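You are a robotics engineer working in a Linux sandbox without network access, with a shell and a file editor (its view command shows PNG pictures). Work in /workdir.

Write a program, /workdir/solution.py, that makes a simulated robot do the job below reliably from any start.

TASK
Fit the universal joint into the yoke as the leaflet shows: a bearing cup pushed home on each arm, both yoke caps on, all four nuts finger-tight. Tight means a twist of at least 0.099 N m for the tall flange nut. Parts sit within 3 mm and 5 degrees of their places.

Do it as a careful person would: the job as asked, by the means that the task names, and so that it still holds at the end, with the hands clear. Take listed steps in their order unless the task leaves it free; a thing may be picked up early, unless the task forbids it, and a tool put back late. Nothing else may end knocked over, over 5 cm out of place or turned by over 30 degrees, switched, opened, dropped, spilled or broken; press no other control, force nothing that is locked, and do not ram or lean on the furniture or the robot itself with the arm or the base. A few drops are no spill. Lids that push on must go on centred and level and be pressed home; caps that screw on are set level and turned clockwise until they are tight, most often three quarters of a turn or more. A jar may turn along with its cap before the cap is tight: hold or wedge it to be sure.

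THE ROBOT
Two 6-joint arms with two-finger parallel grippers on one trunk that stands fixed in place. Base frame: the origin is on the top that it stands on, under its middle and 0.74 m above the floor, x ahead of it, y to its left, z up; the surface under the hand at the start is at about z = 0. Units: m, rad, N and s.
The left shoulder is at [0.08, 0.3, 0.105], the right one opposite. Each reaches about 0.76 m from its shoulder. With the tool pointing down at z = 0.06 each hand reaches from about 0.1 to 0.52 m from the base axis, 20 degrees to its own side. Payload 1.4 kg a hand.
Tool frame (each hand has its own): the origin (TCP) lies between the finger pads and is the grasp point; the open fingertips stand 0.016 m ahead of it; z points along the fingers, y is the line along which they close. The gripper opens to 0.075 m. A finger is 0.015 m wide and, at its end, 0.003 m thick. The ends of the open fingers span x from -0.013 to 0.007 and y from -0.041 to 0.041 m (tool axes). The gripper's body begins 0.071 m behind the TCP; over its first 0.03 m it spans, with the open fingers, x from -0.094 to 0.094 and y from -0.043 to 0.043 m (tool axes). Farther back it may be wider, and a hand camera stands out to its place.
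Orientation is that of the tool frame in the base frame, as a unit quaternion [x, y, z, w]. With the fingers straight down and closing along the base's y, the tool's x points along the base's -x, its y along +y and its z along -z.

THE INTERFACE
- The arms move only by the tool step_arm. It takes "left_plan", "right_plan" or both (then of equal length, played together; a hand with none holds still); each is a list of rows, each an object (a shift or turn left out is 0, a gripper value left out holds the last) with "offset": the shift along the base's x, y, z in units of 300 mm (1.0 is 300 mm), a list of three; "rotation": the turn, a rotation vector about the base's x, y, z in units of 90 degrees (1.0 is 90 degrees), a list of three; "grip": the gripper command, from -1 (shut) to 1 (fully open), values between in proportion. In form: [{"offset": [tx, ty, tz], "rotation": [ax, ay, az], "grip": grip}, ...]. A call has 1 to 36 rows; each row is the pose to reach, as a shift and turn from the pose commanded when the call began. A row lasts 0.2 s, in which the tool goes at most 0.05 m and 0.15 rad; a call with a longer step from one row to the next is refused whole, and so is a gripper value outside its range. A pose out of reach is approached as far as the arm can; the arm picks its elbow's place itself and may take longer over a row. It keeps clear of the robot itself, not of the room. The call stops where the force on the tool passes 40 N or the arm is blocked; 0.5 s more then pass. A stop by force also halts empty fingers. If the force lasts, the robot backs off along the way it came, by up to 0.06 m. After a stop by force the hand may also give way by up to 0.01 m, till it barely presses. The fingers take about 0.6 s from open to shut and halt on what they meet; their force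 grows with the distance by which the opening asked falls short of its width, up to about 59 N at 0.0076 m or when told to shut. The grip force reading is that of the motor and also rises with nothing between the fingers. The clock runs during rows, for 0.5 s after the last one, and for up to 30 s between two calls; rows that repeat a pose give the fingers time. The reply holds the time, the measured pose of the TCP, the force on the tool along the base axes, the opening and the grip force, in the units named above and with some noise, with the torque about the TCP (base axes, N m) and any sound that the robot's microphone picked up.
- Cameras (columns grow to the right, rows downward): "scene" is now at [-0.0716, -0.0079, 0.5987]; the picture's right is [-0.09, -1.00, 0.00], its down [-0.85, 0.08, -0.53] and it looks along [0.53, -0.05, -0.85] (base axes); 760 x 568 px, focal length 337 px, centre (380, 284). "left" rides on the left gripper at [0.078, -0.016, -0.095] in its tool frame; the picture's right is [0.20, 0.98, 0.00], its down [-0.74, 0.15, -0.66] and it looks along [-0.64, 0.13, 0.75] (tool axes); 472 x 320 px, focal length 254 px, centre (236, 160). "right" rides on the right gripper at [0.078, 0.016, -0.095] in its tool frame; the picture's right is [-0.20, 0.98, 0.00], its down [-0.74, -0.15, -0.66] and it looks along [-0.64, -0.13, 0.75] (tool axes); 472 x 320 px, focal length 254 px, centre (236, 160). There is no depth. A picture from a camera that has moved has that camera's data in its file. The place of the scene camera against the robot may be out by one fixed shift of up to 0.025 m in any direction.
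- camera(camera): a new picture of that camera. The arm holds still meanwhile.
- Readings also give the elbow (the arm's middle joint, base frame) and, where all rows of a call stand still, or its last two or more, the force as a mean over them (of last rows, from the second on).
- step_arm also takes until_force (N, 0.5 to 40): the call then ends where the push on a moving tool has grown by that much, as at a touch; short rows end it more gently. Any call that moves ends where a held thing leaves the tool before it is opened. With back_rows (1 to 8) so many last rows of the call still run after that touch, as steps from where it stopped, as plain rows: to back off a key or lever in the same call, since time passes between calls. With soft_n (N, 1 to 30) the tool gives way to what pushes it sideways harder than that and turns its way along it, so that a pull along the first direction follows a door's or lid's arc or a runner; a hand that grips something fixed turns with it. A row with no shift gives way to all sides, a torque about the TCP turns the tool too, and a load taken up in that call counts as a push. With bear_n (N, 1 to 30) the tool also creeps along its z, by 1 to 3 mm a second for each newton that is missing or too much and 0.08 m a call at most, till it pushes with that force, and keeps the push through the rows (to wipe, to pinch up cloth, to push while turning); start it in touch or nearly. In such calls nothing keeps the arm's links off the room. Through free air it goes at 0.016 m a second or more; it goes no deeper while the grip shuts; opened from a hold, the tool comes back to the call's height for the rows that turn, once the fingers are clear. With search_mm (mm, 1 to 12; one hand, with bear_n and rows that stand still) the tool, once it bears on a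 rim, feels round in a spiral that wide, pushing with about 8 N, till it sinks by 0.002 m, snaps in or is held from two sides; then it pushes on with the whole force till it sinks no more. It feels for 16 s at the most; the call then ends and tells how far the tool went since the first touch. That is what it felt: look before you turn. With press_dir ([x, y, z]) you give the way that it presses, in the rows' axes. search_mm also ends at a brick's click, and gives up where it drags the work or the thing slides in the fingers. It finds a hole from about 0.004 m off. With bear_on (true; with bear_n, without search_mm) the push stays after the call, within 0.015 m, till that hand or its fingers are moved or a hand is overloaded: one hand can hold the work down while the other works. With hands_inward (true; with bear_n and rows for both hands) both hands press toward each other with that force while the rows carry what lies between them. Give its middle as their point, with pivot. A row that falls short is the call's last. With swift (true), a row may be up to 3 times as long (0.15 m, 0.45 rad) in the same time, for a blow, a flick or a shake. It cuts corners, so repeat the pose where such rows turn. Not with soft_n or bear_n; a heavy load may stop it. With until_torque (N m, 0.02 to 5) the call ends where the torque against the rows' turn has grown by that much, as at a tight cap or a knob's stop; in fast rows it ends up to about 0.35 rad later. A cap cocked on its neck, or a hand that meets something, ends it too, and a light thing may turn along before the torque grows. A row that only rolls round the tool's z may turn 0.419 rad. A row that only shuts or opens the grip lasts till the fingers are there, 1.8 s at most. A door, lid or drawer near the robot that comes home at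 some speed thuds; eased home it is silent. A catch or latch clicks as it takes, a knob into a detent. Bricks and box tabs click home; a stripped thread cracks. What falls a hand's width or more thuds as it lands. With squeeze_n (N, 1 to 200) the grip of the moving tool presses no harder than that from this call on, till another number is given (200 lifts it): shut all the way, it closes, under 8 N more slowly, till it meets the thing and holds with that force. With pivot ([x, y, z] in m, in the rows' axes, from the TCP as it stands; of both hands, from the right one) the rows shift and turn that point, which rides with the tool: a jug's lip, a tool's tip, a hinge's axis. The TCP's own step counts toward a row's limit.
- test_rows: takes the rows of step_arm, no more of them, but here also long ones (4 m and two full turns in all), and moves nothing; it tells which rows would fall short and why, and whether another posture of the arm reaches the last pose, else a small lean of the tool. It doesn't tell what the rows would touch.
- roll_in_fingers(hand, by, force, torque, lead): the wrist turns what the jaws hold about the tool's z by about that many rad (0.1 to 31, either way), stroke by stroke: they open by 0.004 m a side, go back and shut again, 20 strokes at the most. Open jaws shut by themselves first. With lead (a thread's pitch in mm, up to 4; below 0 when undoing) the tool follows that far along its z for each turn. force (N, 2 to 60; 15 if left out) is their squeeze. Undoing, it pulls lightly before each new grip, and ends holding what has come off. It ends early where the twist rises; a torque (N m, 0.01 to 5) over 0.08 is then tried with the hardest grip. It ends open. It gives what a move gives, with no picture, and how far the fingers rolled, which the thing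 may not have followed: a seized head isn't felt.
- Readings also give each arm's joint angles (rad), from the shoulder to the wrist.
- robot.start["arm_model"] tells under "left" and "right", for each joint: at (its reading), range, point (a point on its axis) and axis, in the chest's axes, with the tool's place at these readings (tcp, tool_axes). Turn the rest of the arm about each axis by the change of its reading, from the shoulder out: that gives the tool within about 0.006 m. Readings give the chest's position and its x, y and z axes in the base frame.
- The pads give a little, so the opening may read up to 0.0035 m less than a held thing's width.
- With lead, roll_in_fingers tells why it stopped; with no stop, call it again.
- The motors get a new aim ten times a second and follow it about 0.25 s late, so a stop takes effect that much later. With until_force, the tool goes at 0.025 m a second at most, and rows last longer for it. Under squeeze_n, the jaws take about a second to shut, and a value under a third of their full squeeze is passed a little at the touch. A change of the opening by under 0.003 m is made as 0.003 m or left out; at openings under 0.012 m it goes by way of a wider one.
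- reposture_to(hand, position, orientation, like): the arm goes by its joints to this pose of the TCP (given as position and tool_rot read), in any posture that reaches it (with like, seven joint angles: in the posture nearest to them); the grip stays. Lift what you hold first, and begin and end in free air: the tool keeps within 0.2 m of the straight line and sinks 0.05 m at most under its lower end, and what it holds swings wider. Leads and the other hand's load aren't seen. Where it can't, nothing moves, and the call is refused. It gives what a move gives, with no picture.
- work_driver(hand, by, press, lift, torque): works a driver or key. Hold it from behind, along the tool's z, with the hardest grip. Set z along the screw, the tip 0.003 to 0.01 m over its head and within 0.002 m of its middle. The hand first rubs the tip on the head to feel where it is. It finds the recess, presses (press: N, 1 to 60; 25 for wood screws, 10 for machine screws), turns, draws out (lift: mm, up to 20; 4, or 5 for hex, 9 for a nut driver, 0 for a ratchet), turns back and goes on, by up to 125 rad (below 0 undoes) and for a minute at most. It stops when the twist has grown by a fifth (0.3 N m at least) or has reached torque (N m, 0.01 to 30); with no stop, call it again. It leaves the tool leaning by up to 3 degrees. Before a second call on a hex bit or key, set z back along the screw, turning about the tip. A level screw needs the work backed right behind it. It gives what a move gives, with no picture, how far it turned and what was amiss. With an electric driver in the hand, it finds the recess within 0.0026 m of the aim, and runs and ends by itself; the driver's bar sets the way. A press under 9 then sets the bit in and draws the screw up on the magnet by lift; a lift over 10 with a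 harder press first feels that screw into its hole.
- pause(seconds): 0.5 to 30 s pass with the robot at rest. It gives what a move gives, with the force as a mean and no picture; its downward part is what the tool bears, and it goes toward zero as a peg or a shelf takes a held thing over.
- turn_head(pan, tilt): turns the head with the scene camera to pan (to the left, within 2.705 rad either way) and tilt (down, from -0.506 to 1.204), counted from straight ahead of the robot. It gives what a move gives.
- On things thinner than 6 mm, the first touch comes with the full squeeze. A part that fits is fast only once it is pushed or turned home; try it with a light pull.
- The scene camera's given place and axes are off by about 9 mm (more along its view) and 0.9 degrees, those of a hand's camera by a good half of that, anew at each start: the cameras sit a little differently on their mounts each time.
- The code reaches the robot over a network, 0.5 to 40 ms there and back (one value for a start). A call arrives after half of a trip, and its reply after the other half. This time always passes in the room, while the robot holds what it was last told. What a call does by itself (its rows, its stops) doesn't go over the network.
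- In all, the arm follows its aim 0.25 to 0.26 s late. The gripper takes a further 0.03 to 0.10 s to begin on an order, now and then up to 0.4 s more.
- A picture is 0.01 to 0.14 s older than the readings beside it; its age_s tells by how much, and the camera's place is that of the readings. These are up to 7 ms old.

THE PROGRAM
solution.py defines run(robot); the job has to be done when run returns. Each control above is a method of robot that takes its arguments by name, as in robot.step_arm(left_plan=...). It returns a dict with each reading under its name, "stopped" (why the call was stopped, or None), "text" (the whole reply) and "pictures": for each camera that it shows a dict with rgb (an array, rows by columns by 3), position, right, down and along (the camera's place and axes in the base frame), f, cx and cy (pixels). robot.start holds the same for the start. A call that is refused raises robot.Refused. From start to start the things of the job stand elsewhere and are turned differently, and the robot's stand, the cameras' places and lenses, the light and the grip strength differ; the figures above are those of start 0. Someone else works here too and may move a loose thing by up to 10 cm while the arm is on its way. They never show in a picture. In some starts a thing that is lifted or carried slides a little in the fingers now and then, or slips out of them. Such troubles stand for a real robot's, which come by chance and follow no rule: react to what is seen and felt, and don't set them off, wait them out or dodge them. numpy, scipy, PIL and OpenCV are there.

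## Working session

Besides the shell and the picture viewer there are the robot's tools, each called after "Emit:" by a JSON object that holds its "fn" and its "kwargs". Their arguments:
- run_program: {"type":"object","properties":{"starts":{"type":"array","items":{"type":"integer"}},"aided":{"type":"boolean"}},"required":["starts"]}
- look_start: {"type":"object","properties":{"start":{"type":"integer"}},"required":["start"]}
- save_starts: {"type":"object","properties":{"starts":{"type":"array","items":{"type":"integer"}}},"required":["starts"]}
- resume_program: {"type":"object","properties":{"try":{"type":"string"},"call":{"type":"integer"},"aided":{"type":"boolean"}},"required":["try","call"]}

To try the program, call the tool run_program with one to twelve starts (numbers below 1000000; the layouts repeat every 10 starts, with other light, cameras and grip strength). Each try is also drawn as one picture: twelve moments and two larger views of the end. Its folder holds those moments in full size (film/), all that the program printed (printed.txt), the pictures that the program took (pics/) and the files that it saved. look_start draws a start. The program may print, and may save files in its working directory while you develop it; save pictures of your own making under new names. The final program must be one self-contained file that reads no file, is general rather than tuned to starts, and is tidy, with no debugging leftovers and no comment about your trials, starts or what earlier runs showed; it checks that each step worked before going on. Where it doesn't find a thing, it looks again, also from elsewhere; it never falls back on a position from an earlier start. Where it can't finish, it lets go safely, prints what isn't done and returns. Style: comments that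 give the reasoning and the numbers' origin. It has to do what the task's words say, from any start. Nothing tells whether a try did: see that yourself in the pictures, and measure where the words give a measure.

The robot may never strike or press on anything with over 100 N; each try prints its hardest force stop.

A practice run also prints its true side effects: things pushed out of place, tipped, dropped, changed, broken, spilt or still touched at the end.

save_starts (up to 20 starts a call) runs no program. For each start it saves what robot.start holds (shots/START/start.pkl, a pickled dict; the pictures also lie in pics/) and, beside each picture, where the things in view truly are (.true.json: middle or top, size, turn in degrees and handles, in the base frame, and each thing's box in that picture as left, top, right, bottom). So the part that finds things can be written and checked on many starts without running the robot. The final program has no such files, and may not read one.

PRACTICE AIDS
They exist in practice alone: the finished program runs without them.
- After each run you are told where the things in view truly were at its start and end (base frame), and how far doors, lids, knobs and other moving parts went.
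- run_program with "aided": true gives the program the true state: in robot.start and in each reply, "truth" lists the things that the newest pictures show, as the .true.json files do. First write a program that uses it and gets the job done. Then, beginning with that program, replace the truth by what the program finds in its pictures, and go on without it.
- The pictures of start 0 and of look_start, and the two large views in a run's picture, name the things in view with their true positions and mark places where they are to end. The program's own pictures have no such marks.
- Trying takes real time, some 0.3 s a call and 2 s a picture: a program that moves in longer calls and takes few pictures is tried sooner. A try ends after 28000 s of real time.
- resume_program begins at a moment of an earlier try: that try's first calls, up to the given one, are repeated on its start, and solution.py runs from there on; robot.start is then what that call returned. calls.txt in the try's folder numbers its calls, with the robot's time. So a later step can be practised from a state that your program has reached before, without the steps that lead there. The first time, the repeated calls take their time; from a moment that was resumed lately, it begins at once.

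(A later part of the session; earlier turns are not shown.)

```bash
cd /workdir; cat src/arm.py
```

```text
# ---------------------------------------------------------------- arms

MOVING = [0, 1, 3, 4, 5, 6]     # the third of the seven joints listed is a dummy
UPRIGHT = np.array([0, 0, 0, 0, math.pi / 2, 0])    # the joints' readings with the arm straight up
LIMIT_BERTH = 0.05              # rad kept from a joint's end: the arm's aim lies about that far off
SPRINGS = np.array([350, 350, 350, 11, 13, 8.0])    # N m a joint gives per rad that it lags
OPENING = 0.075


class Trouble(Exception):
    """A step did not go as planned."""


def chained(points, axes, angles):
    """How each link of a chain moves when its joints turn by these angles."""
    cross, angles = np.cross(np.eye(3), axes[:, None]), np.asarray(angles)[..., None, None]
    turns = np.eye(3) + np.sin(angles) * cross + (1 - np.cos(angles)) * (cross @ cross)
    moves = np.zeros(turns.shape[:-2] + (4, 4))
    moves[..., :3, :3], moves[..., 3, 3] = turns, 1
    moves[..., :3, 3] = points - (turns @ points[..., None])[..., 0]
    for k in range(1, len(axes)):
        moves[..., k, :, :] = moves[..., k - 1, :, :] @ moves[..., k, :, :]
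    return moves


class Chain:
    """An arm's geometry, from the robot's own description. All methods take many postures at once.

    Angles count from the upright arm. That lies in one plane, and its last two axes meet in the wrist.
    """

    AXES = np.array([EZ, EY, EY, EY, EX, EZ])

    def __init__(self, model, chest):
        points, axes = np.array(model["point"])[MOVING] + chest, unit(np.array(model["axis"])[MOVING])
        moves = chained(points, axes, UPRIGHT - np.array(model["at"])[MOVING])
        self.signs = np.sign(((moves[:, :3, :3] @ axes[..., None])[..., 0] * self.AXES).sum(1))
        self.limits = np.sort(self.angles(np.array(model["range"]).T), axis=0)
        self.limits[0, 2] = 0.35        # at 0.24 rad the arm is straight, and small moves take the elbow far
        self.base = points[0] * [1, 1, 0]
        self.points = (np.array([carry(*pair) for pair in zip(moves, points)]) - self.base) * [1, 0, 1]
        self.points[4:] = self.points[5, 0], 0, self.points[4, 2]
        self.tip = pose((carry(moves[5], np.add(model["tcp"], chest)) - self.base) * [1, 0, 1])

    def angles(self, readings):
        return (np.asarray(readings)[..., MOVING] - UPRIGHT) * self.signs

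    def hinges(self, joints):
        """A point of each joint's axis, the axes, and the tool's pose."""
        moves = chained(self.points, self.AXES, joints)
        moves[..., :3, 3] += self.base
        turns = moves[..., :3, :3]
        return ((turns @ self.points[..., None])[..., 0] + moves[..., :3, 3], (turns @ self.AXES[..., None])[..., 0],
                moves[..., 5, :, :] @ self.tip)

    def tool(self, joints):
        return self.hinges(joints)[2]

    def planar(self):
        """Shoulder, upper arm, forearm and wrist link as complex numbers z + ix: a pitch multiplies them."""
        flat = self.points[1:5, 2] + 1j * self.points[1:5, 0]
        return flat[0], np.diff(flat)

    def levers(self, joints):
        """The moment of a unit weight at the wrist about each joint."""
        outward = (self.planar()[1] * np.exp(1j * np.cumsum(joints[..., 1:4], axis=-1))).imag
        levers = np.zeros(joints.shape)
        levers[..., 1:4] = np.cumsum(outward[..., ::-1], axis=-1)[..., ::-1]
        return levers

    def solve(self, places):
        """Joints for these tool poses, with the elbow up; NaN where the arm is too short."""
        places = np.asarray(places)
        axes = places[..., :3, :3]
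        wrist = places[..., :3, 3] + axes @ (self.points[5] - self.tip[:3, 3]) - self.base
        bearing = np.arctan2(wrist[..., 1], wrist[..., 0])
        cos, sin = np.cos(bearing), np.sin(bearing)
        normal = cos[..., None] * axes[..., 1, :] - sin[..., None] * axes[..., 0, :]    # the plane's, in tool axes
        pitch = np.arctan2(cos * axes[..., 0, 2] + sin * axes[..., 1, 2], axes[..., 2, 2])
        root, (upper, fore, last) = self.planar()
        span = wrist[..., 2] + 1j * np.hypot(wrist[..., 0], wrist[..., 1]) - root - last * np.exp(1j * pitch)
        with np.errstate(invalid="ignore"):
            elbow = np.arccos((abs(span) ** 2 - abs(upper) ** 2 - abs(fore) ** 2) / (2 * abs(upper * fore)))
            elbow -= np.angle(fore / upper)
            shoulder = np.angle(span / (upper + fore * np.exp(1j * elbow)))
            return np.stack([bearing, shoulder, elbow, wrap(pitch - shoulder - elbow),
                             -np.arcsin(normal[..., 2]), np.arctan2(normal[..., 0], normal[..., 1])], -1)


class Link:
    """The robot, and its newest readings."""

    def __init__(self, robot):
        self.robot, self.now = robot, dict(robot.start)

    def do(self, control, **arguments):
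        try:
            reply = getattr(self.robot, control)(**arguments)
        except self.robot.Refused as refusal:
            raise Trouble(f"{control} was refused: {refusal}") from None
        self.now.update(reply)
        return reply


class Hand:
    """One arm with its gripper and camera. Poses in and out are true ones, not the motors' readings."""

    def __init__(self, link, side):
        self.link, self.side = link, side
        self.chain = Chain(link.now["arm_model"][side], np.array(link.now["chest position"]))
        self.told_base = self.chain.base
        self.errors = np.zeros(12)      # each joint's offset, and its sag for each metre of lever
        self.play = np.zeros(6)         # what the last sighting showed beyond that, in the joints
        self.calibrated = False
        self.bench_tint = None
        self.grip, self.aim = 1.0, self.motors
        self.home = self.motors         # where it stands at the start it is clear of everything
        picture = Picture(link.now["pictures"][side])
        self.told_mount = inverse(self.read) @ picture.told
        self.mount, self.mount_share = self.told_mount, 0.6
        self.find_fingers(picture)

    def reading(self, name):
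        return self.link.now[f"{self.side}_{name}"]

    @property
    def width(self):
        return self.reading("grip_width")

    @property
    def read(self):
        return pose(self.reading("position") + self.chain.base - self.told_base,
                    Rotation.from_quat(self.reading("tool_rot")).as_matrix())

    @property
    def motors(self):
        """The tool's pose is read more finely than the joints, so the joints are reckoned from it."""
        rough, fine = self.chain.angles(self.reading("joint angles")), self.chain.solve(self.read)
        return fine if np.abs(fine - rough).max() < 0.05 else rough

    def bend(self, joints, errors=None):
        errors = self.errors if errors is None else errors
        return errors[:6] + errors[6:12] * self.chain.levers(joints)

    def from_motors(self, motors):
        return motors + self.bend(motors) + self.play

    def to_motors(self, joints):
        return joints - self.play - self.bend(joints - self.errors[:6])

    @property
    def joints(self):
        return self.from_motors(self.motors)

    @property
    def place(self):
        return self.chain.tool(self.joints)

    def margin(self, joints):
        """How far the motors stay from their limits; far below 0 where there is no posture."""
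        with np.errstate(invalid="ignore"):
            motors = self.to_motors(joints)
        room = np.minimum(motors - self.chain.limits[0], self.chain.limits[1] - motors).min(-1)
        return np.nan_to_num(room, nan=-9.0)

    # ---- seeing

    def fingers(self):
        return [(FINGERS[side], pose(side * self.width / 2 * EY)) for side in (1, -1)]

    def find_fingers(self, picture):
        """The fingers are in every picture: where they show tells how the camera truly sits."""
        picture = picture.seen_from(self.told_mount)
        starts = [pose(self.told_mount[:3, 2] * depth * MM) for depth in range(-12, 13, 4)]
        for _, start in picture.search(self.fingers(), starts, 26, level=False)[:4]:
            match = picture.fit(self.fingers(), start, np.eye(4), belief(4, 0.3), reaches=(6, 4, 3, 2, 2))
            if match.share > self.mount_share:
                self.mount, self.mount_share = inverse(match.place) @ self.told_mount, match.share

    def look(self, mend_mount=False):
        picture = Picture(self.link.do("camera", camera=self.side)["pictures"][self.side], self.bench_tint)
        if mend_mount:
            self.find_fingers(picture)
        self.bench_tint = picture.bench_tint
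        picture.motors, picture.tool = self.motors, self.place
        picture.camera = picture.tool @ self.mount
        picture.in_front = [(shape, inverse(self.mount) @ T) for shape, T in self.fingers()]
        return picture

    def calibrate(self, target, sightings, known=None):
        """Fit the joints' errors and the base's place to sightings of a known pose.

        Each sighting is (motors, that pose in the camera's frame). Gives how far each is then off.
        A hand that is known already tells where the trunk stands.
        """
        motors, seen = (np.array(column) for column in zip(*sightings))
        self.chain.base = self.told_base + (known.chain.base - known.told_base if known else 0)
        # Offsets of a few degrees, sag of about one, a camera known to a millimetre, and the
        # scene camera's error, which all places on the bench have in common.
        spreads = np.r_[np.full(12, 3 * DEG), np.full(3, 0.7 * MM), np.full(3, 0.3 * DEG), np.full(2, 0.003 if known else 0.015)]

        def misses(scaled):
            x = scaled * spreads
            places = self.chain.tool(motors + self.bend(motors, x)) @ nudged(self.mount, x[12:18]) @ seen
            shifts = places[:, :3, 3] + np.r_[x[18:], 0] - target[:3, 3]
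            turns = turn_vector(places[:, :3, :3] @ target[:3, :3].T)
            return np.r_[shifts.ravel() / (0.6 * MM), turns.ravel() / (0.3 * DEG), scaled]

        fitted = least_squares(misses, np.zeros(20), loss="soft_l1", f_scale=2)
        x = fitted.x * spreads
        self.errors, self.play, self.chain.base = x[:12], np.zeros(6), self.chain.base + np.r_[x[18:], 0]
        return np.linalg.norm(fitted.fun[:3 * len(motors)].reshape(-1, 3), axis=1) * 0.6 * MM

    def correct(self, picture, true, seen):
        """A fixed thing at its true pose showed as if at another: the hand is off by the difference."""
        shift = true @ inverse(seen)
        picture.tool, picture.camera = shift @ picture.tool, shift @ picture.camera
        joints = self.chain.solve(picture.tool)
        if np.isfinite(joints).all():
            self.play = joints - picture.motors - self.bend(picture.motors)

    # ---- its own room

    def body(self, width):
        """The gripper, the wrist and the camera as balls in the tool's frame: x, y, z, radius."""
        camera, stalk = self.mount[:3, 3] - 0.009 * self.mount[:3, 2], np.array([-0.014, 0, -0.125])
        groups = [(grid((-82, -44, -4), (-31, 0, 31), [-70]) * MM, 14),
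                  (grid((-62, -30, -2), np.array([-1, 1]) * (width / 2 / MM + 14), [-60]) * MM, 13),
                  (grid([-44], [0], (-100, -135, -170, -205)) * MM, 36),
                  (np.linspace(stalk, camera, 4)[1:3], 11), ([camera], 20)]
        return np.vstack([np.c_[points, np.full(len(points), radius * MM)] for points, radius in groups])

    def balls(self, joints, width=OPENING):
        """For each posture the centres of the hand's balls, then 4 of the forearm, then 4 of the upper arm; and radii."""
        points, _, tools = self.chain.hinges(np.reshape(joints, (-1, 6)))
        body = self.body(width)
        links = [points[:, k] + share * (points[:, k + 1] - points[:, k]) for k in (2, 1) for share in (0.4, 0.6, 0.8, 1)]
        return np.concatenate([carry_each(tools, body[:, :3]), np.stack(links, 1)], 1), np.r_[body[:, 3], np.full(8, 0.045)]

    # ---- moving

    def aimed(self, pressing=True):
        return self.from_motors(self.aim) if pressing else self.joints

    def run(self, path, width=None, pressing=False, **options):
        """Send rows through these postures; gives why the move ended early, or None.

        Rows count from the arm's own aim, which lies a little off where it stands. In free air that
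        lag is kept, so each move takes out the miss of the one before. While pressing it must not
        add up, so then the rows count from the posture that was last aimed at.
        """
        if width is not None:
            self.grip = float(np.clip(2 * width / OPENING - 1, -1, 1))
        stations = [self.aim if pressing else self.motors]
        for motors in self.to_motors(np.array(path)):       # a row may go 0.05 m and 0.15 rad at most
            step = gap(*self.chain.tool([stations[-1], motors]))
            turning = max(size(step[3:]), abs(motors[5] - stations[-1][5]))
            count = 1 + int(max(size(step[:3]) / 0.044, turning / (0.4 if options.get("swift") else 0.14)))
            stations += list(np.linspace(stations[-1], motors, count + 1)[1:])
        for first in range(0, len(stations) - 1, 36):
            here, *places = self.chain.tool(stations[first:first + 37])
            rows = [{"offset": (step[:3] / 0.3).tolist(), "rotation": (step[3:] / (math.pi / 2)).tolist(),
                     "grip": self.grip} for step in (gap(here, there).round(7) for there in places)]
            reply = self.link.do("step_arm", **{self.side + "_plan": rows}, **options)
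            ending = reply["stopped"] or ("out of reach" if "out of reach" in reply["text"] else None)
            if ending:
                self.aim = self.motors
                return ending
        self.aim = stations[-1]
        return None

    def glide(self, *places, pace=0.012, rest=2, pressing=False, **options):
        """Go on straight lines through the poses, so far in a row, and rest for some rows."""
        poses, last = [], self.chain.tool(self.aimed(pressing))
        for place in places:
            step = gap(last, place)
            count = max(1, math.ceil(size(step[:3]) / pace), math.ceil(size(step[3:]) / 0.135))
            poses += [nudged(last, step * (k + 1) / count) for k in range(count)]
            last = place
        path = self.chain.solve(poses)
        if self.margin(path).min() < -0.02:
            raise Trouble("a straight move is out of reach")
        return self.run(list(path) + [path[-1]] * rest, pressing=pressing, **options)

    def open_to(self, width, **options):
        return self.run([self.aimed()] * 2, width, pressing=True, **options)

    def press(self, place, force):
        """Press with the fingertips: aim beyond the pose by what each joint's spring needs for its share."""
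        joints = self.chain.solve(place)
        points, axes, _ = self.chain.hinges(joints)
        aim = joints + np.cross(axes, carry(place, FINGER_SKIN[0] * EZ) - points) @ force / SPRINGS
        return self.run(list(np.linspace(self.aimed(), aim, 6)[1:]) + [aim] * 2, pressing=True)
```

```bash
cd /workdir; cat src/bench.py
```

```text
# ---------------------------------------------------------------- the bench

CELL = 0.004
MAP_CORNER, MAP_CELLS = np.array([-0.5, -1.0]), (350, 500)      # all that the arms can reach
UNSEEN, GREEN, WOOD, PLATE, DARK, LIGHT = range(6)              # the last two: something lies there
AXIS = pose(AXIS_HEIGHT * MM * EZ)


def opened(mask, pixels):
    """The mask without what is narrower than so many pixels."""
    return cv2.morphologyEx(mask.astype(np.uint8), cv2.MORPH_OPEN, np.ones((pixels, pixels), np.uint8)) > 0


def grown(mask, pixels):
    return cv2.dilate(mask.astype(np.uint8), np.ones((2 * pixels + 1,) * 2, np.uint8)) > 0


def distance_from(mask):
    """Each cell's distance from the marked ones, below 0 among them."""
    outside, inside = (cv2.distanceTransform(m.astype(np.uint8), cv2.DIST_L2, 5) for m in (~mask, mask))
    return np.clip(outside - inside, -500, 500) * CELL


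def nearest_value(values, known):
    """For each cell, the value of the nearest known one."""
    return values[tuple(ndimage.distance_transform_edt(~known, return_distances=False, return_indices=True))]


def column_distance(beside, above):
    return np.hypot(np.maximum(beside, 0), np.maximum(above, 0)) + np.minimum(np.maximum(beside, above), 0)


def settled(place, before):
    """A part that has slid and turned on the bench to about this place has kept its height and its tilt."""
    step = gap(before, place)
    return nudged(before, step * [1, 1, 0, 0, 0, 1])


class Thing:
    def __init__(self, kind, place):
        self.kind, self.place = kind, place


class Bench:
    """What stands and lies round the robot, as the pictures have shown it.

    All places count from the yoke as the scene camera first showed it; each hand is tied to that.
    """

    def __init__(self, yoke):
        self.yoke, self.leaflet = yoke, []
        self.fitted, self.loose = [], []        # things in the yoke, and those that were seen from close by
        self.cells = np.dstack([*(np.indices(MAP_CELLS) * CELL + MAP_CORNER[:, None, None]),
                                np.full(MAP_CELLS, BOARD_TOP * MM)])
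        self.labels = np.full(MAP_CELLS, UNSEEN, np.uint8)
        self.top, self.walls = np.ones(MAP_CELLS, bool), np.zeros(MAP_CELLS, bool)
        self.layers = []

    def index(self, points):
        return tuple(np.clip(((points[..., :2] - MAP_CORNER) / CELL + 0.5).astype(int), 0, np.array(MAP_CELLS) - 1).T)

    def near(self, point, radius):
        return np.linalg.norm(self.cells[..., :2] - point[:2], axis=-1) < radius

    def assembly(self, without=None):
        return [(YOKE, self.yoke)] + [(thing.kind.shape, thing.place) for thing in self.fitted if thing is not without]

    def sample(self, picture, image):
        """An image's value at each cell; 0 where the cell is out of view or seen too flatly."""
        offsets = self.cells - picture.camera[:3, 3]
        values = cv2.remap(image.astype(np.uint8), picture.project(self.cells).astype(np.float32), None, cv2.INTER_NEAREST)
        return values * (np.linalg.norm(offsets, axis=-1) < -2.6 * offsets[..., 2]) * (offsets @ picture.camera[:3, 2] > 0.02)

    # ---- tall things

    def gather(self, pictures, test, hidden, robot):
        """For each cell: 1 where a test of its pixel holds, -1 where it does not, 0 where no picture shows it."""
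        found = np.zeros(MAP_CELLS, np.uint8)
        for picture in pictures:
            values = self.sample(picture, (1 + test(picture)) * ~picture.cover(hidden, 0.012, robot))
            found = np.where(found > 0, found, values)
        return np.array([0, -1, 1], np.float32)[found]

    def find_leaflet(self, pictures, robot):
        """Its foot is a straight edge, 420 mm long, that faces the yoke and has bench past both ends."""
        bare = self.gather(pictures, lambda picture: picture.map("ground") > -0.2, self.assembly(), robot)
        around, best = self.cells[..., :2] - self.yoke[:2, 3], 0.5
        away, window = np.linalg.norm(around, axis=-1), np.dstack(np.indices((131, 131)) - 65) * CELL / MM
        for yaw in np.arange(-180, 0, 2) * DEG:
            u, v = np.moveaxis(window @ turn(yaw * EZ)[:2, :2], 2, 0)
            zones = [(abs(u) < 205) & (abs(v - 14) < 12), (abs(u) < 205) & (abs(v + 14) < 12),
                     (abs(abs(u) - 228) < 14) & (abs(v - 10) < 8)]
            kernel = sum(share * zone / zone.sum() for share, zone in zip((-0.4, 0.3, 0.3), zones))
            scores = cv2.filter2D(bare, -1, kernel) * (away < 0.42) * (around @ turn(yaw * EZ)[:2, 1] > 0.7 * away)
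            if scores.max() > best:
                best, foot = scores.max(), self.cells[np.unravel_index(scores.argmax(), MAP_CELLS)] * [1, 1, 0]
                self.leaflet = [(LEAFLET, lying_at(foot, yaw) @ pose(-LEAFLET.corners[:, 1].min() * EY))]

    def find_walls(self, pictures, robot):
        """Whatever else is wide and pale is taken to be tall. The floor is browner than the walls."""
        def is_pale(picture):
            tint = cv2.blur(picture.tint, (7, 7))
            return (np.abs(tint[..., 0] - 0.08) < 0.115) & (tint[..., 1] < -0.12) & (picture.light > 0.45)

        green = opened(self.gather(pictures, lambda picture: picture.like("green") > 0.5, self.leaflet, robot) > 0, 8)
        outline = cv2.convexHull(cv2.findNonZero(green.astype(np.uint8)))
        self.top = cv2.fillConvexPoly(np.zeros(MAP_CELLS, np.uint8), outline, 1) > 0
        pale = self.gather(pictures, is_pale, self.assembly() + self.leaflet, robot)
        beyond = nearest_value(pale, (pale != 0) & ~grown(self.top, 5)) > 0
        self.walls = opened(np.where(self.top, pale > 0, beyond), 16)
        self.refresh()

    # ---- low things

    def chart(self, picture):
        """Enter what a picture shows: bare bench, and blobs small enough to be a part."""
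        grounds = np.array([picture.like("green", 1.3), picture.like("wood"), picture.like("blue")])
        labels = (GREEN + grounds.argmax(0)).astype(np.uint8)
        # Bright metal mirrors the colour it lies on, but it stands out from the light around it.
        pixels_a_mm = picture.f * MM / picture.camera[2, 3]
        usual = cv2.medianBlur(np.clip(picture.light * 80, 0, 255).astype(np.uint8), 2 * int(20 * pixels_a_mm) + 1) / 80
        odd = (grounds.max(0) < 0.3) | (picture.light < 0.3) | (np.abs(picture.light - usual) > 0.3 * usual + 0.05)
        stroke = max(2, int(2.5 * pixels_a_mm))
        odd = ~opened(~opened(odd, 2), stroke)
        upper = Shape()
        upper.pieces = YOKE.pieces[1:]      # a part may lie on the plate
        hidden = picture.cover([(upper, self.yoke)] + self.assembly()[1:], 0.002) | picture.cover(self.leaflet, 0.006)
        known = picture.cover([(thing.kind.shape, thing.place) for thing in self.loose], 0.006)
        cut = picture.cover(picture.fingers(), 0.002)
        cut[:2], cut[-2:], cut[:, :2], cut[:, -2:] = True, True, True, True
        count, blobs, boxes, middles = cv2.connectedComponentsWithStats(
            opened(odd & ~hidden & ~known & ~cut, stroke + 1).astype(np.uint8))
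        depths = carry(inverse(picture.camera), picture.on_level(middles, 0.008))[:, 2]
        unsure = boxes[:, 2:4].max(1) * depths / picture.f > 0.11      # the spider is the widest part, 77 mm
        unsure[blobs[grown(cut, 2)]], unsure[0] = True, False
        labels[blobs > 0] = np.where(picture.light < 0.75, DARK, LIGHT)[blobs > 0]
        labels[hidden | known | cut | grown(unsure[blobs], stroke)] = UNSEEN
        seen = self.sample(picture, labels)
        self.labels = np.where(seen > 0, seen, self.labels)
        self.refresh()

    def clear_round(self, thing):
        """From now on the thing's own shape stands for it, and for its blob."""
        close = self.near(thing.place[:3, 3], thing.kind.shape.reach + 0.03)
        close[close] = thing.kind.shape.distance(carry(inverse(thing.place), self.cells[close])) < 0.02
        self.labels[close] = nearest_value(self.labels, np.isin(self.labels, (GREEN, WOOD, PLATE)))[close]
        self.refresh()

    def enter(self, thing):
        self.loose = [other for other in self.loose if size((other.place - thing.place)[:3, 3]) > 0.012] + [thing]
        self.clear_round(thing)

    def forget(self, point, radius):
        """What lies there is no longer known; the board is taken to be where it was."""
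        self.labels[self.near(point, radius) & (self.labels != WOOD)] = UNSEEN
        self.refresh()

    def hiding_places(self):
        """Points of the bench that no picture has shown, and that nothing is known to stand on."""
        points = self.cells[::4, ::4][(opened(self.labels == UNSEEN, 4) & self.top & ~self.walls)[::4, ::4]]
        for shape, place in self.assembly() + self.leaflet:
            points = points[shape.distance(carry(inverse(place), points + 0.004 * EZ)) > 0.006]
        return points

    def refresh(self):
        """Distances from the walls, from the board, and from where a part does or may lie (27 mm at most)."""
        low = opened(self.labels == UNSEEN, 3) | (self.labels >= DARK)
        self.layers = [(distance_from(self.walls) - 0.015, 9.0), (distance_from(low), 0.027),
                       (distance_from(opened(self.labels == WOOD, 4)), BOARD_TOP * MM)]

    def support(self, point):
        """The height of what a part lies on there."""
        if (np.abs(carry(inverse(self.yoke), point)[:2]) < YOKE.pieces[0][0].max(0)[:2] + MM).all():
            return PLATE_TOP * MM
        around = self.labels[self.near(point, 0.03)]
        return BOARD_TOP * MM * (np.sum(around == WOOD) > np.sum(around == GREEN))

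    def glimpses(self, kind):
        """Each blob's middle, and how unlike that kind of part it is."""
        count, blobs = cv2.connectedComponents(grown((self.labels >= DARK) & self.top, 1).astype(np.uint8))
        for k in range(1, count):
            cells = (blobs == k) & (self.labels >= DARK)
            if cells.sum() >= 4:
                light = np.mean(self.labels[cells] == LIGHT)
                shade = light if kind is CAPS else max(0.0, 1 - 4 * light)
                yield self.cells[cells].mean(0), abs(math.log(cells.sum() * CELL ** 2 / kind.area)) + 1.5 * shade

    def identify(self, picture, point):
        """The part that a close picture shows at about this point, or None."""
        others = self.assembly()
        radius = int(0.022 * picture.f / size(point - picture.camera[:3, 3]))
        best, best_merit = None, 1.0
        for kind in KINDS:
            for rest, period in kind.rests:
                places = [lying_at([*point[:2], self.support(point)], yaw) @ rest for yaw in np.arange(0, period, 15 * DEG)]
                for _, start in picture.search(single(kind.shape), places, radius, others, alone=True)[:2]:
                    match = picture.fit(single(kind.shape), start, start, belief([5, 5, 3], [1.5, 1.5, 10]), others)
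                    template = picture.template(single(kind.shape), match.place, others, alone=True)
                    merit = match.share + 2 * picture.slide(template, 1)[0] if match.count > 30 else 0
                    if merit > best_merit:
                        best, best_merit = Thing(kind, settled(match.place, start)), merit
        return best

    # ---- room

    def distance(self, points, without=None):
        """How far each point is from the bench and from all on it. What is known less well counts as nearer."""
        room, cells = points[:, 2].copy(), self.index(points)
        for beside, top in self.layers:
            room = np.minimum(room, column_distance(beside[cells], points[:, 2] - top))
        solids = [(*solid, 0.0) for solid in self.assembly(without)] + [(*solid, 0.008) for solid in self.leaflet]
        for thing in self.loose:
            if thing is not without:
                solids.append((thing.kind.shape, thing.place, 0.002))
            if thing.kind is CUPS and thing.place[2, 3] > 0.019:
                solids.append((CRADLE, lying_at(thing.place[:3, 3], heading(thing.place[:3, 0])), 0.0))
        for shape, place, doubt in solids:
            near = np.flatnonzero(np.linalg.norm(points - place[:3, 3], axis=1) - shape.reach - doubt < np.minimum(room, 0.09))
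            room[near] = np.minimum(room[near], shape.distance(carry(inverse(place), points[near])) - doubt)
        return room


def find_yoke(picture):
    """The best match of the yoke round any yellow blob (its rest for the spider), or None."""
    _, _, boxes, middles = cv2.connectedComponentsWithStats((picture.like("yellow", 1.3) > 0.4).astype(np.uint8))
    found = []
    for middle in middles[1:][boxes[1:, 4] > 30]:
        point = picture.on_level(middle, (AXIS_HEIGHT - 12) * MM) * [1, 1, 0]
        if size(point) < 0.6:
            found += picture.search(single(YOKE), [lying_at(point, yaw * DEG) for yaw in range(-180, 0, 6)], 8)[:1]
    score, start = max(found, key=lambda entry: entry[0], default=(0, None))
    if score < 0.12:
        return None
    return picture.fit(single(YOKE), start, start, belief([20, 20, 15], [0.5, 0.5, 10]), reaches=(4, 3, 3, 2, 2)).place


def sight_yoke(picture, yoke, others, rough=False):
    """The yoke as a hand's picture shows it. Rough: the hand may be off by 6 degrees and 20 mm."""
    if not rough:
        return picture.fit(single(YOKE), yoke, yoke, belief(3, 1), others, reaches=(7, 5, 3, 2, 2))
    places = [pose(picture.camera[:3, 2] * depth * MM) @ yoke @ spin(angle * DEG * EZ)
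              for depth in range(-20, 21, 10) for angle in (-6, 0, 6)]
    starts = [start for _, start in picture.search(single(YOKE), places, 70, others, level=False)[:3]] or [yoke]
    return max((picture.fit(single(YOKE), start, yoke, belief(20, 4), others, reaches=(10, 8, 6, 4, 3, 2, 2))
                for start in starts), key=lambda match: match.share)
```

```bash
cd /workdir; cat src/plan.py
```

```text
# ---------------------------------------------------------------- room to move

class Room:
    """The arms among the things. One works at a time; the other waits where it stood at the start."""

    def __init__(self, hands, bench):
        self.hands, self.bench = hands, bench
        self.failures = []      # (hand, tool pose) where something went wrong

    def columns(self):
        """The robot's own standing parts, as (foot, radius, top): the arms' feet, and the mast that leans back."""
        middle = self.hands[0].chain.base - self.hands[0].told_base
        return ([(hand.chain.base, 0.055, 0.15) for hand in self.hands]
                + [(middle, 0.062, 0.05), (middle - 0.015 * EX, 0.045, 0.15), (middle - 0.1 * EX, 0.08, 0.7)])

    def outline(self):
        """Balls that cover the robot in a picture, with a berth for what is not known of its pose."""
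        balls = [(foot + z * EZ, radius + 0.025) for foot, radius, _ in self.columns() for z in (0, 0.05, 0.1)]
        for hand in self.hands:
            (centres,), radii = hand.balls(hand.joints)
            balls += zip(centres, radii + 0.04)
            balls += [(hand.chain.base + side * 0.07 * EY, 0.075) for side in (1, -1)]
        return balls

    def clearance(self, hand, joints, width, load=None, without=None):
        """For each posture: the least distance of the arm, its fingers and a load (shape, pose in the hand)."""
        centres, radii = hand.balls(joints, width)
        skin = finger_points(width)
        if load:
            skin = np.vstack([skin, carry(load[1], load[0].corners[::1 + len(load[0].corners) // 60])])
        points = np.concatenate([carry_each(hand.chain.tool(np.reshape(joints, (-1, 6))), skin), centres], 1)
        room = self.bench.distance(points.reshape(-1, 3), without).reshape(points.shape[:2])
        for foot, radius, top in self.columns():
            count = -4 if foot is hand.chain.base else None     # the upper arm starts in its own foot
            offsets = points[:, :count] - foot
            distance = column_distance(np.hypot(offsets[..., 0], offsets[..., 1]) - radius, offsets[..., 2] - top)
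            room[:, :count] = np.minimum(room[:, :count], distance)
        room[:, len(skin):] -= radii
        other = self.hands[hand is self.hands[0]]
        (theirs,), their_radii = other.balls(other.from_motors(other.home))
        upper_arm = np.linalg.norm(centres[:, :-8, None] - centres[:, None, -4:], axis=-1) - radii[:-8, None] - 0.035
        other_arm = np.linalg.norm(centres[:, :, None] - theirs, axis=-1) - radii[:, None] - their_radii - 0.05
        return np.min([room.min(1), upper_arm.min((1, 2)), other_arm.min((1, 2))], axis=0)

    def risk(self, hand, tools, widths, without=None, thorough=True):
        """What speaks against each tool pose: 1 for a berth of 1.2 mm; infinite where it can't be taken."""
        joints = hand.chain.solve(tools)
        margin, widths = hand.margin(joints), np.broadcast_to(widths, np.shape(tools)[:-2])
        risk = np.where(margin > LIMIT_BERTH, 0.05 / np.maximum(margin, LIMIT_BERTH), np.inf)
        for width in np.unique(widths) if thorough else ():
            some = np.isfinite(risk) & (widths == width)
            if some.any():
                chunks = np.array_split(joints[some], 1 + some.sum() // 500)
                clear = np.concatenate([self.clearance(hand, chunk, width, without=without) for chunk in chunks])
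                risk[some] += np.where(clear > 0.4 * MM, 1.2 * MM / np.maximum(clear, 0.4 * MM), np.inf)
        for failed, place in self.failures if thorough else ():
            apart = np.linalg.norm((np.asarray(tools) - place)[..., :3, :] * [0.06, 0.06, 0.06, 1], axis=(-1, -2))
            risk += 1.5 * (failed is hand) * np.exp(-(apart / 0.04) ** 2)
        return risk

    def route(self, hand, goal, width, load, berth):
        """Postures close together, and their clearances, from where the hand is to the goal; or None.

        The shortest way through random postures near the straight one. A leg is only checked once a
        way uses it. Near the two ends it need not be clearer than they are.
        """
        start, chance = hand.joints, np.random.default_rng(len(self.failures))
        ends = hand.chain.tool(np.array([start, goal]))[:, :3, 3]
        ends_clear = self.clearance(hand, [start, goal], width, load)

        def spare(joints):
            clear = self.clearance(hand, joints, width, load)
            away = np.linalg.norm(hand.chain.tool(joints)[:, None, :3, 3] - ends, axis=-1)
            return clear, clear - np.minimum(berth, (ends_clear - MM + 0.12 * away).min(1))

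        shares = np.clip(chance.uniform(-0.5, 1.5, (400, 1)), 0, 1)
        noise = chance.normal(size=(400, 6)) * [0.15, 0.35, 0.35, 0.3, 0.1, 0.15] * chance.uniform(0.1, 1.3, (400, 1))
        raised = hand.chain.solve([pose(z * EZ) @ hand.chain.tool(end) for end in (start, goal) for z in (0.02, 0.05, 0.09)])
        nodes = np.vstack([raised, start + shares * (goal - start) + noise])
        nodes = nodes[hand.margin(nodes) > LIMIT_BERTH]
        nodes = np.vstack([start, goal, nodes[spare(nodes)[1] > 0][:120]])
        marks = np.c_[nodes * [0.2, 0.15, 0.12, 0.08, 0.08, 0.05], hand.chain.tool(nodes)[:, :3, 3]]
        lengths = np.linalg.norm(marks[:, None] - marks, axis=-1)
        costs, legs = lengths * (1 + 0.5 * lengths) + 0.08, {}
        for _ in range(400):
            total, before = dijkstra(costs, indices=1, return_predecessors=True)
            if not np.isfinite(total[0]):
                break
            a, way = 0, []
            while a != 1:
                b = before[a]
                if (a, b) not in legs:
                    joints = np.linspace(nodes[a], nodes[b], 2 + int(lengths[a, b] / 0.008))[1:]
                    clear, room = spare(joints)
                    if room.min() < 0:
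                        costs[a, b] = costs[b, a] = 0       # no leg
                        break
                    legs[a, b] = joints, clear
                way.append(legs[a, b])
                a = b
            else:
                return tuple(np.concatenate(column) for column in zip(*way))
        return None

    def travel(self, hand, goal, width=None, load=None):
        """Go to a posture round all that is in the way, slowly where it is near; the fingers go to the width."""
        berth = 0.016 if hand.calibrated else 0.04
        widest = max(width or 0, hand.width)
        way = self.route(hand, goal, widest, load, berth) or self.route(hand, goal, widest, load, berth / 2)
        if way is None:
            raise Trouble("there is no clear way")
        joints, clear = way
        places, rows, last = hand.chain.tool(joints), [], hand.place
        for k in range(len(joints) - 1):
            step, pace = gap(last, places[k + 1]), np.clip(clear[max(k - 3, 0):k + 5].min(), 0.012, 0.042)
            if size(step[:3]) > pace or size(step[3:]) > 0.138:
                rows.append(joints[k])
                last = places[k]
        ending = hand.run(rows + [goal, goal], width)
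        if ending:
            raise Trouble(ending)

    def views(self, hand, point, distances=(0.18, 0.22, 0.27)):
        """Tool poses whose camera has the point in the clear part of its picture, over the fingers; and risks."""
        ray = hand.mount[:3, :3] @ unit([0, -math.tan(18 * DEG), 1])
        options = grid(np.arange(0, 360, 15) * DEG, np.array([0, 15, 30, 45]) * DEG, distances)
        axes = np.array([hanging(yaw, pitch) for yaw, pitch, _ in options])
        tools = np.array([pose(point - R @ (hand.mount[:3, 3] + ray * d), R) for R, d in zip(axes, options[:, 2])])
        risks = self.risk(hand, tools, OPENING, thorough=False) + 8 * (options[:, 2] - distances[0])
        index = np.flatnonzero(np.isfinite(risks))
        if len(index):
            spare = self.clearance(hand, hand.chain.solve(tools[index]), OPENING) - (0.008 if hand.calibrated else 0.03)
            risks[index] += np.where(spare > 0, 0.006 / np.maximum(spare, 1e-4), np.inf)
        return tools[np.isfinite(risks)], risks[np.isfinite(risks)]


# ---------------------------------------------------------------- choosing grasps

HOVER = pose(0.035 * EZ)        # from this far up a part is approached, and so far it is lifted
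STOP_COST = 2.5                 # of putting a part down to take it anew
SPARE, SLACK = 0.014, 0.006     # how much wider than a part the fingers open to take it, and to let it go


class Goal:
    """A place in the yoke. The part comes in against the way out, which is given in the seat's frame.

    Distances along it (mm): at lead the part is still free, within catch it is guided, and at one
    of the shorts the hand may let go.
    """

    def __init__(self, name, kind, seat, way_out, lead, catch, shorts):
        self.name, self.kind, self.seat, self.way_out = name, kind, seat, np.array(way_out, float)
        self.lead, self.catch, self.shorts = lead * MM, catch * MM, np.array(shorts) * MM
        self.thing, self.pushes, self.done = None, 0, False     # the part in this place, once there is one


class Choice:
    """A hand, its pose in the part's frame, and where the part is then: a pose, or a distance short of the seat."""

    def __init__(self, cost, hand=None, grasp=None, width=None, place=None, short=None):
        self.cost, self.hand, self.grasp, self.width, self.place, self.short = cost, hand, grasp, width, place, short


def cheapest(choices):
    return min(choices, key=lambda choice: choice.cost, default=Choice(np.inf))


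class Planner:
    """The least risky way of a part to its seat: straight, or by stops on the bench where it is taken anew.

    Stops hand a part over to the other arm, turn it round, or turn it over.
    """

    def __init__(self, room, goal, seat):
        self.room, self.goal, self.kind, self.seat = room, goal, goal.kind, seat
        self.direct = {hand: self.seat_risks(hand, self.kind.grasps).min((0, 2)) for hand in room.hands}
        self.stops, self.ahead = None, self.direct      # for each hand and grasp, the cost still to come

    def risks(self, hand, grasps, place, moves, spare, **options):
        """Risks by move (a level one, of the part at this place), by grasp and by the part's symmetry."""
        holds = place @ self.kind.symmetries @ grasps.poses[:, None]
        lowest = np.min(holds[..., 2, :] @ np.c_[finger_points(0), np.ones(2 * len(FINGER_SKIN))].T, axis=-1)
        slant = np.abs(holds[..., 2, 1])
        some = (holds[..., 2, 2] < -0.45) & (slant < 0.55) & (lowest > MM + slant * grasps.widths[:, None] / 2)
        widths = np.minimum(grasps.widths + spare, OPENING)[np.nonzero(some)[0]]
        table = np.full((len(moves),) + some.shape, np.inf, np.float32)
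        table[:, some] = self.room.risk(hand, np.array(moves)[:, None] @ holds[some], widths, **options)
        return table + 2.5 * slant.astype(np.float32) + grasps.costs[:, None].astype(np.float32) / 2

    def seat_risks(self, hand, grasps):
        goal, out = self.goal, self.seat[:3, :3] @ self.goal.way_out
        risks = self.risks(hand, grasps, self.seat, [pose(out * d) for d in (*goal.shorts, goal.lead)], SLACK)
        on_the_way = np.maximum.accumulate(risks[::-1])[:0:-1]
        return on_the_way + 0.04 * goal.shorts[:, None, None] / MM + 0.4 * (not hand.calibrated)

    def bench_risks(self, hand, grasps, place, without=None):
        return self.risks(hand, grasps, place, [np.eye(4), HOVER], SPARE, without=without).max(0)

    def pick(self, thing):
        """The grasp to begin with."""
        def best(hand):
            costs = risks[hand] + self.ahead[hand][:, None] + 0.4 * (not hand.calibrated)
            g, s = np.unravel_index(costs.argmin(), costs.shape)
            return Choice(costs[g, s], hand, self.kind.symmetries[s] @ grasps.poses[g], grasps.widths[g])

        grasps = self.kind.grasps
        risks = {hand: self.bench_risks(hand, grasps, thing.place, thing) for hand in self.room.hands}
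        if cheapest(map(best, self.room.hands)).cost > STOP_COST + 2:
            self.consider_stops()
        return cheapest(map(best, self.room.hands))

    def consider_stops(self):
        """Clear spots near the yoke, with each rest and yaw; then the cost to come, over up to three stops."""
        if self.stops is not None:
            return
        bench, grasps = self.room.bench, self.kind.grasps
        spots = bench.cells[::12, ::12][(distance_from(bench.labels != GREEN) > self.kind.shape.reach + 0.022)[::12, ::12]]
        spots = spots[np.argsort(np.linalg.norm(spots - bench.yoke[:3, 3], axis=1))][:36] * [1, 1, 0]
        self.stops = [(rest, np.array([lying_at(spot, yaw) for spot in spots for yaw in np.arange(0, period, 30 * DEG)]))
                      for rest, period in self.kind.rests if len(spots)]
        if not self.stops:
            return
        tables = {hand: [self.stop_risks(hand, grasps.tilted(tilt)) + 4 * abs(tilt) for tilt in self.kind.tilts]
                  for hand in self.room.hands}
        for _ in range(3):
            self.onward = np.min([(tables[hand][0] + self.ahead[hand]).min(1) for hand in tables], axis=0) + STOP_COST
            self.ahead = {hand: np.minimum(self.direct[hand], (np.min(tables[hand], 0) + self.onward[:, None]).min(0))
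                          for hand in tables}

    def stop_risks(self, hand, grasps):
        """By stop and grasp, for reach alone."""
        return np.concatenate([self.risks(hand, grasps, rest, moves, SPARE, thorough=False).min(2) + 0.3
                               for rest, moves in self.stops])

    def put(self, hand, grasp, width):
        """Where to bring a part that is held: to its seat, or to a stop."""
        held = Grasps([(grasp, round(width, 3), 0.0)])
        risks = self.seat_risks(hand, held)[:, 0]
        short, s = np.unravel_index(risks.argmin(), risks.shape)
        best = Choice(risks[short, s], hand, place=self.kind.symmetries[s], short=self.goal.shorts[short])
        if best.cost > STOP_COST + 1.5:
            self.consider_stops()
        if not self.stops:
            return best
        places = np.concatenate([moves @ rest for rest, moves in self.stops])
        hopes = np.array([self.stop_risks(hand, held.tilted(tilt))[:, 0] + 4 * abs(tilt) + self.onward for tilt in self.kind.tilts])
        for tried, index in enumerate(np.argsort(hopes, axis=None)[:150]):     # now with all that stands near
            t, k = np.unravel_index(index, hopes.shape)
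            if hopes[t, k] > best.cost - 0.5 - 0.05 * tried:
                break
            tilt = spin(self.kind.tilts[t] * grasp[:3, 1])
            risks = self.bench_risks(hand, held.tilted(self.kind.tilts[t]), places[k])[0] + 4 * abs(self.kind.tilts[t]) + STOP_COST
            if risks.min() < best.cost:
                cost = risks.min() + self.pick(Thing(self.kind, places[k])).cost
                best = cheapest([best, Choice(cost, hand, place=places[k] @ self.kind.symmetries[risks.argmin()] @ tilt)])
        return best
```

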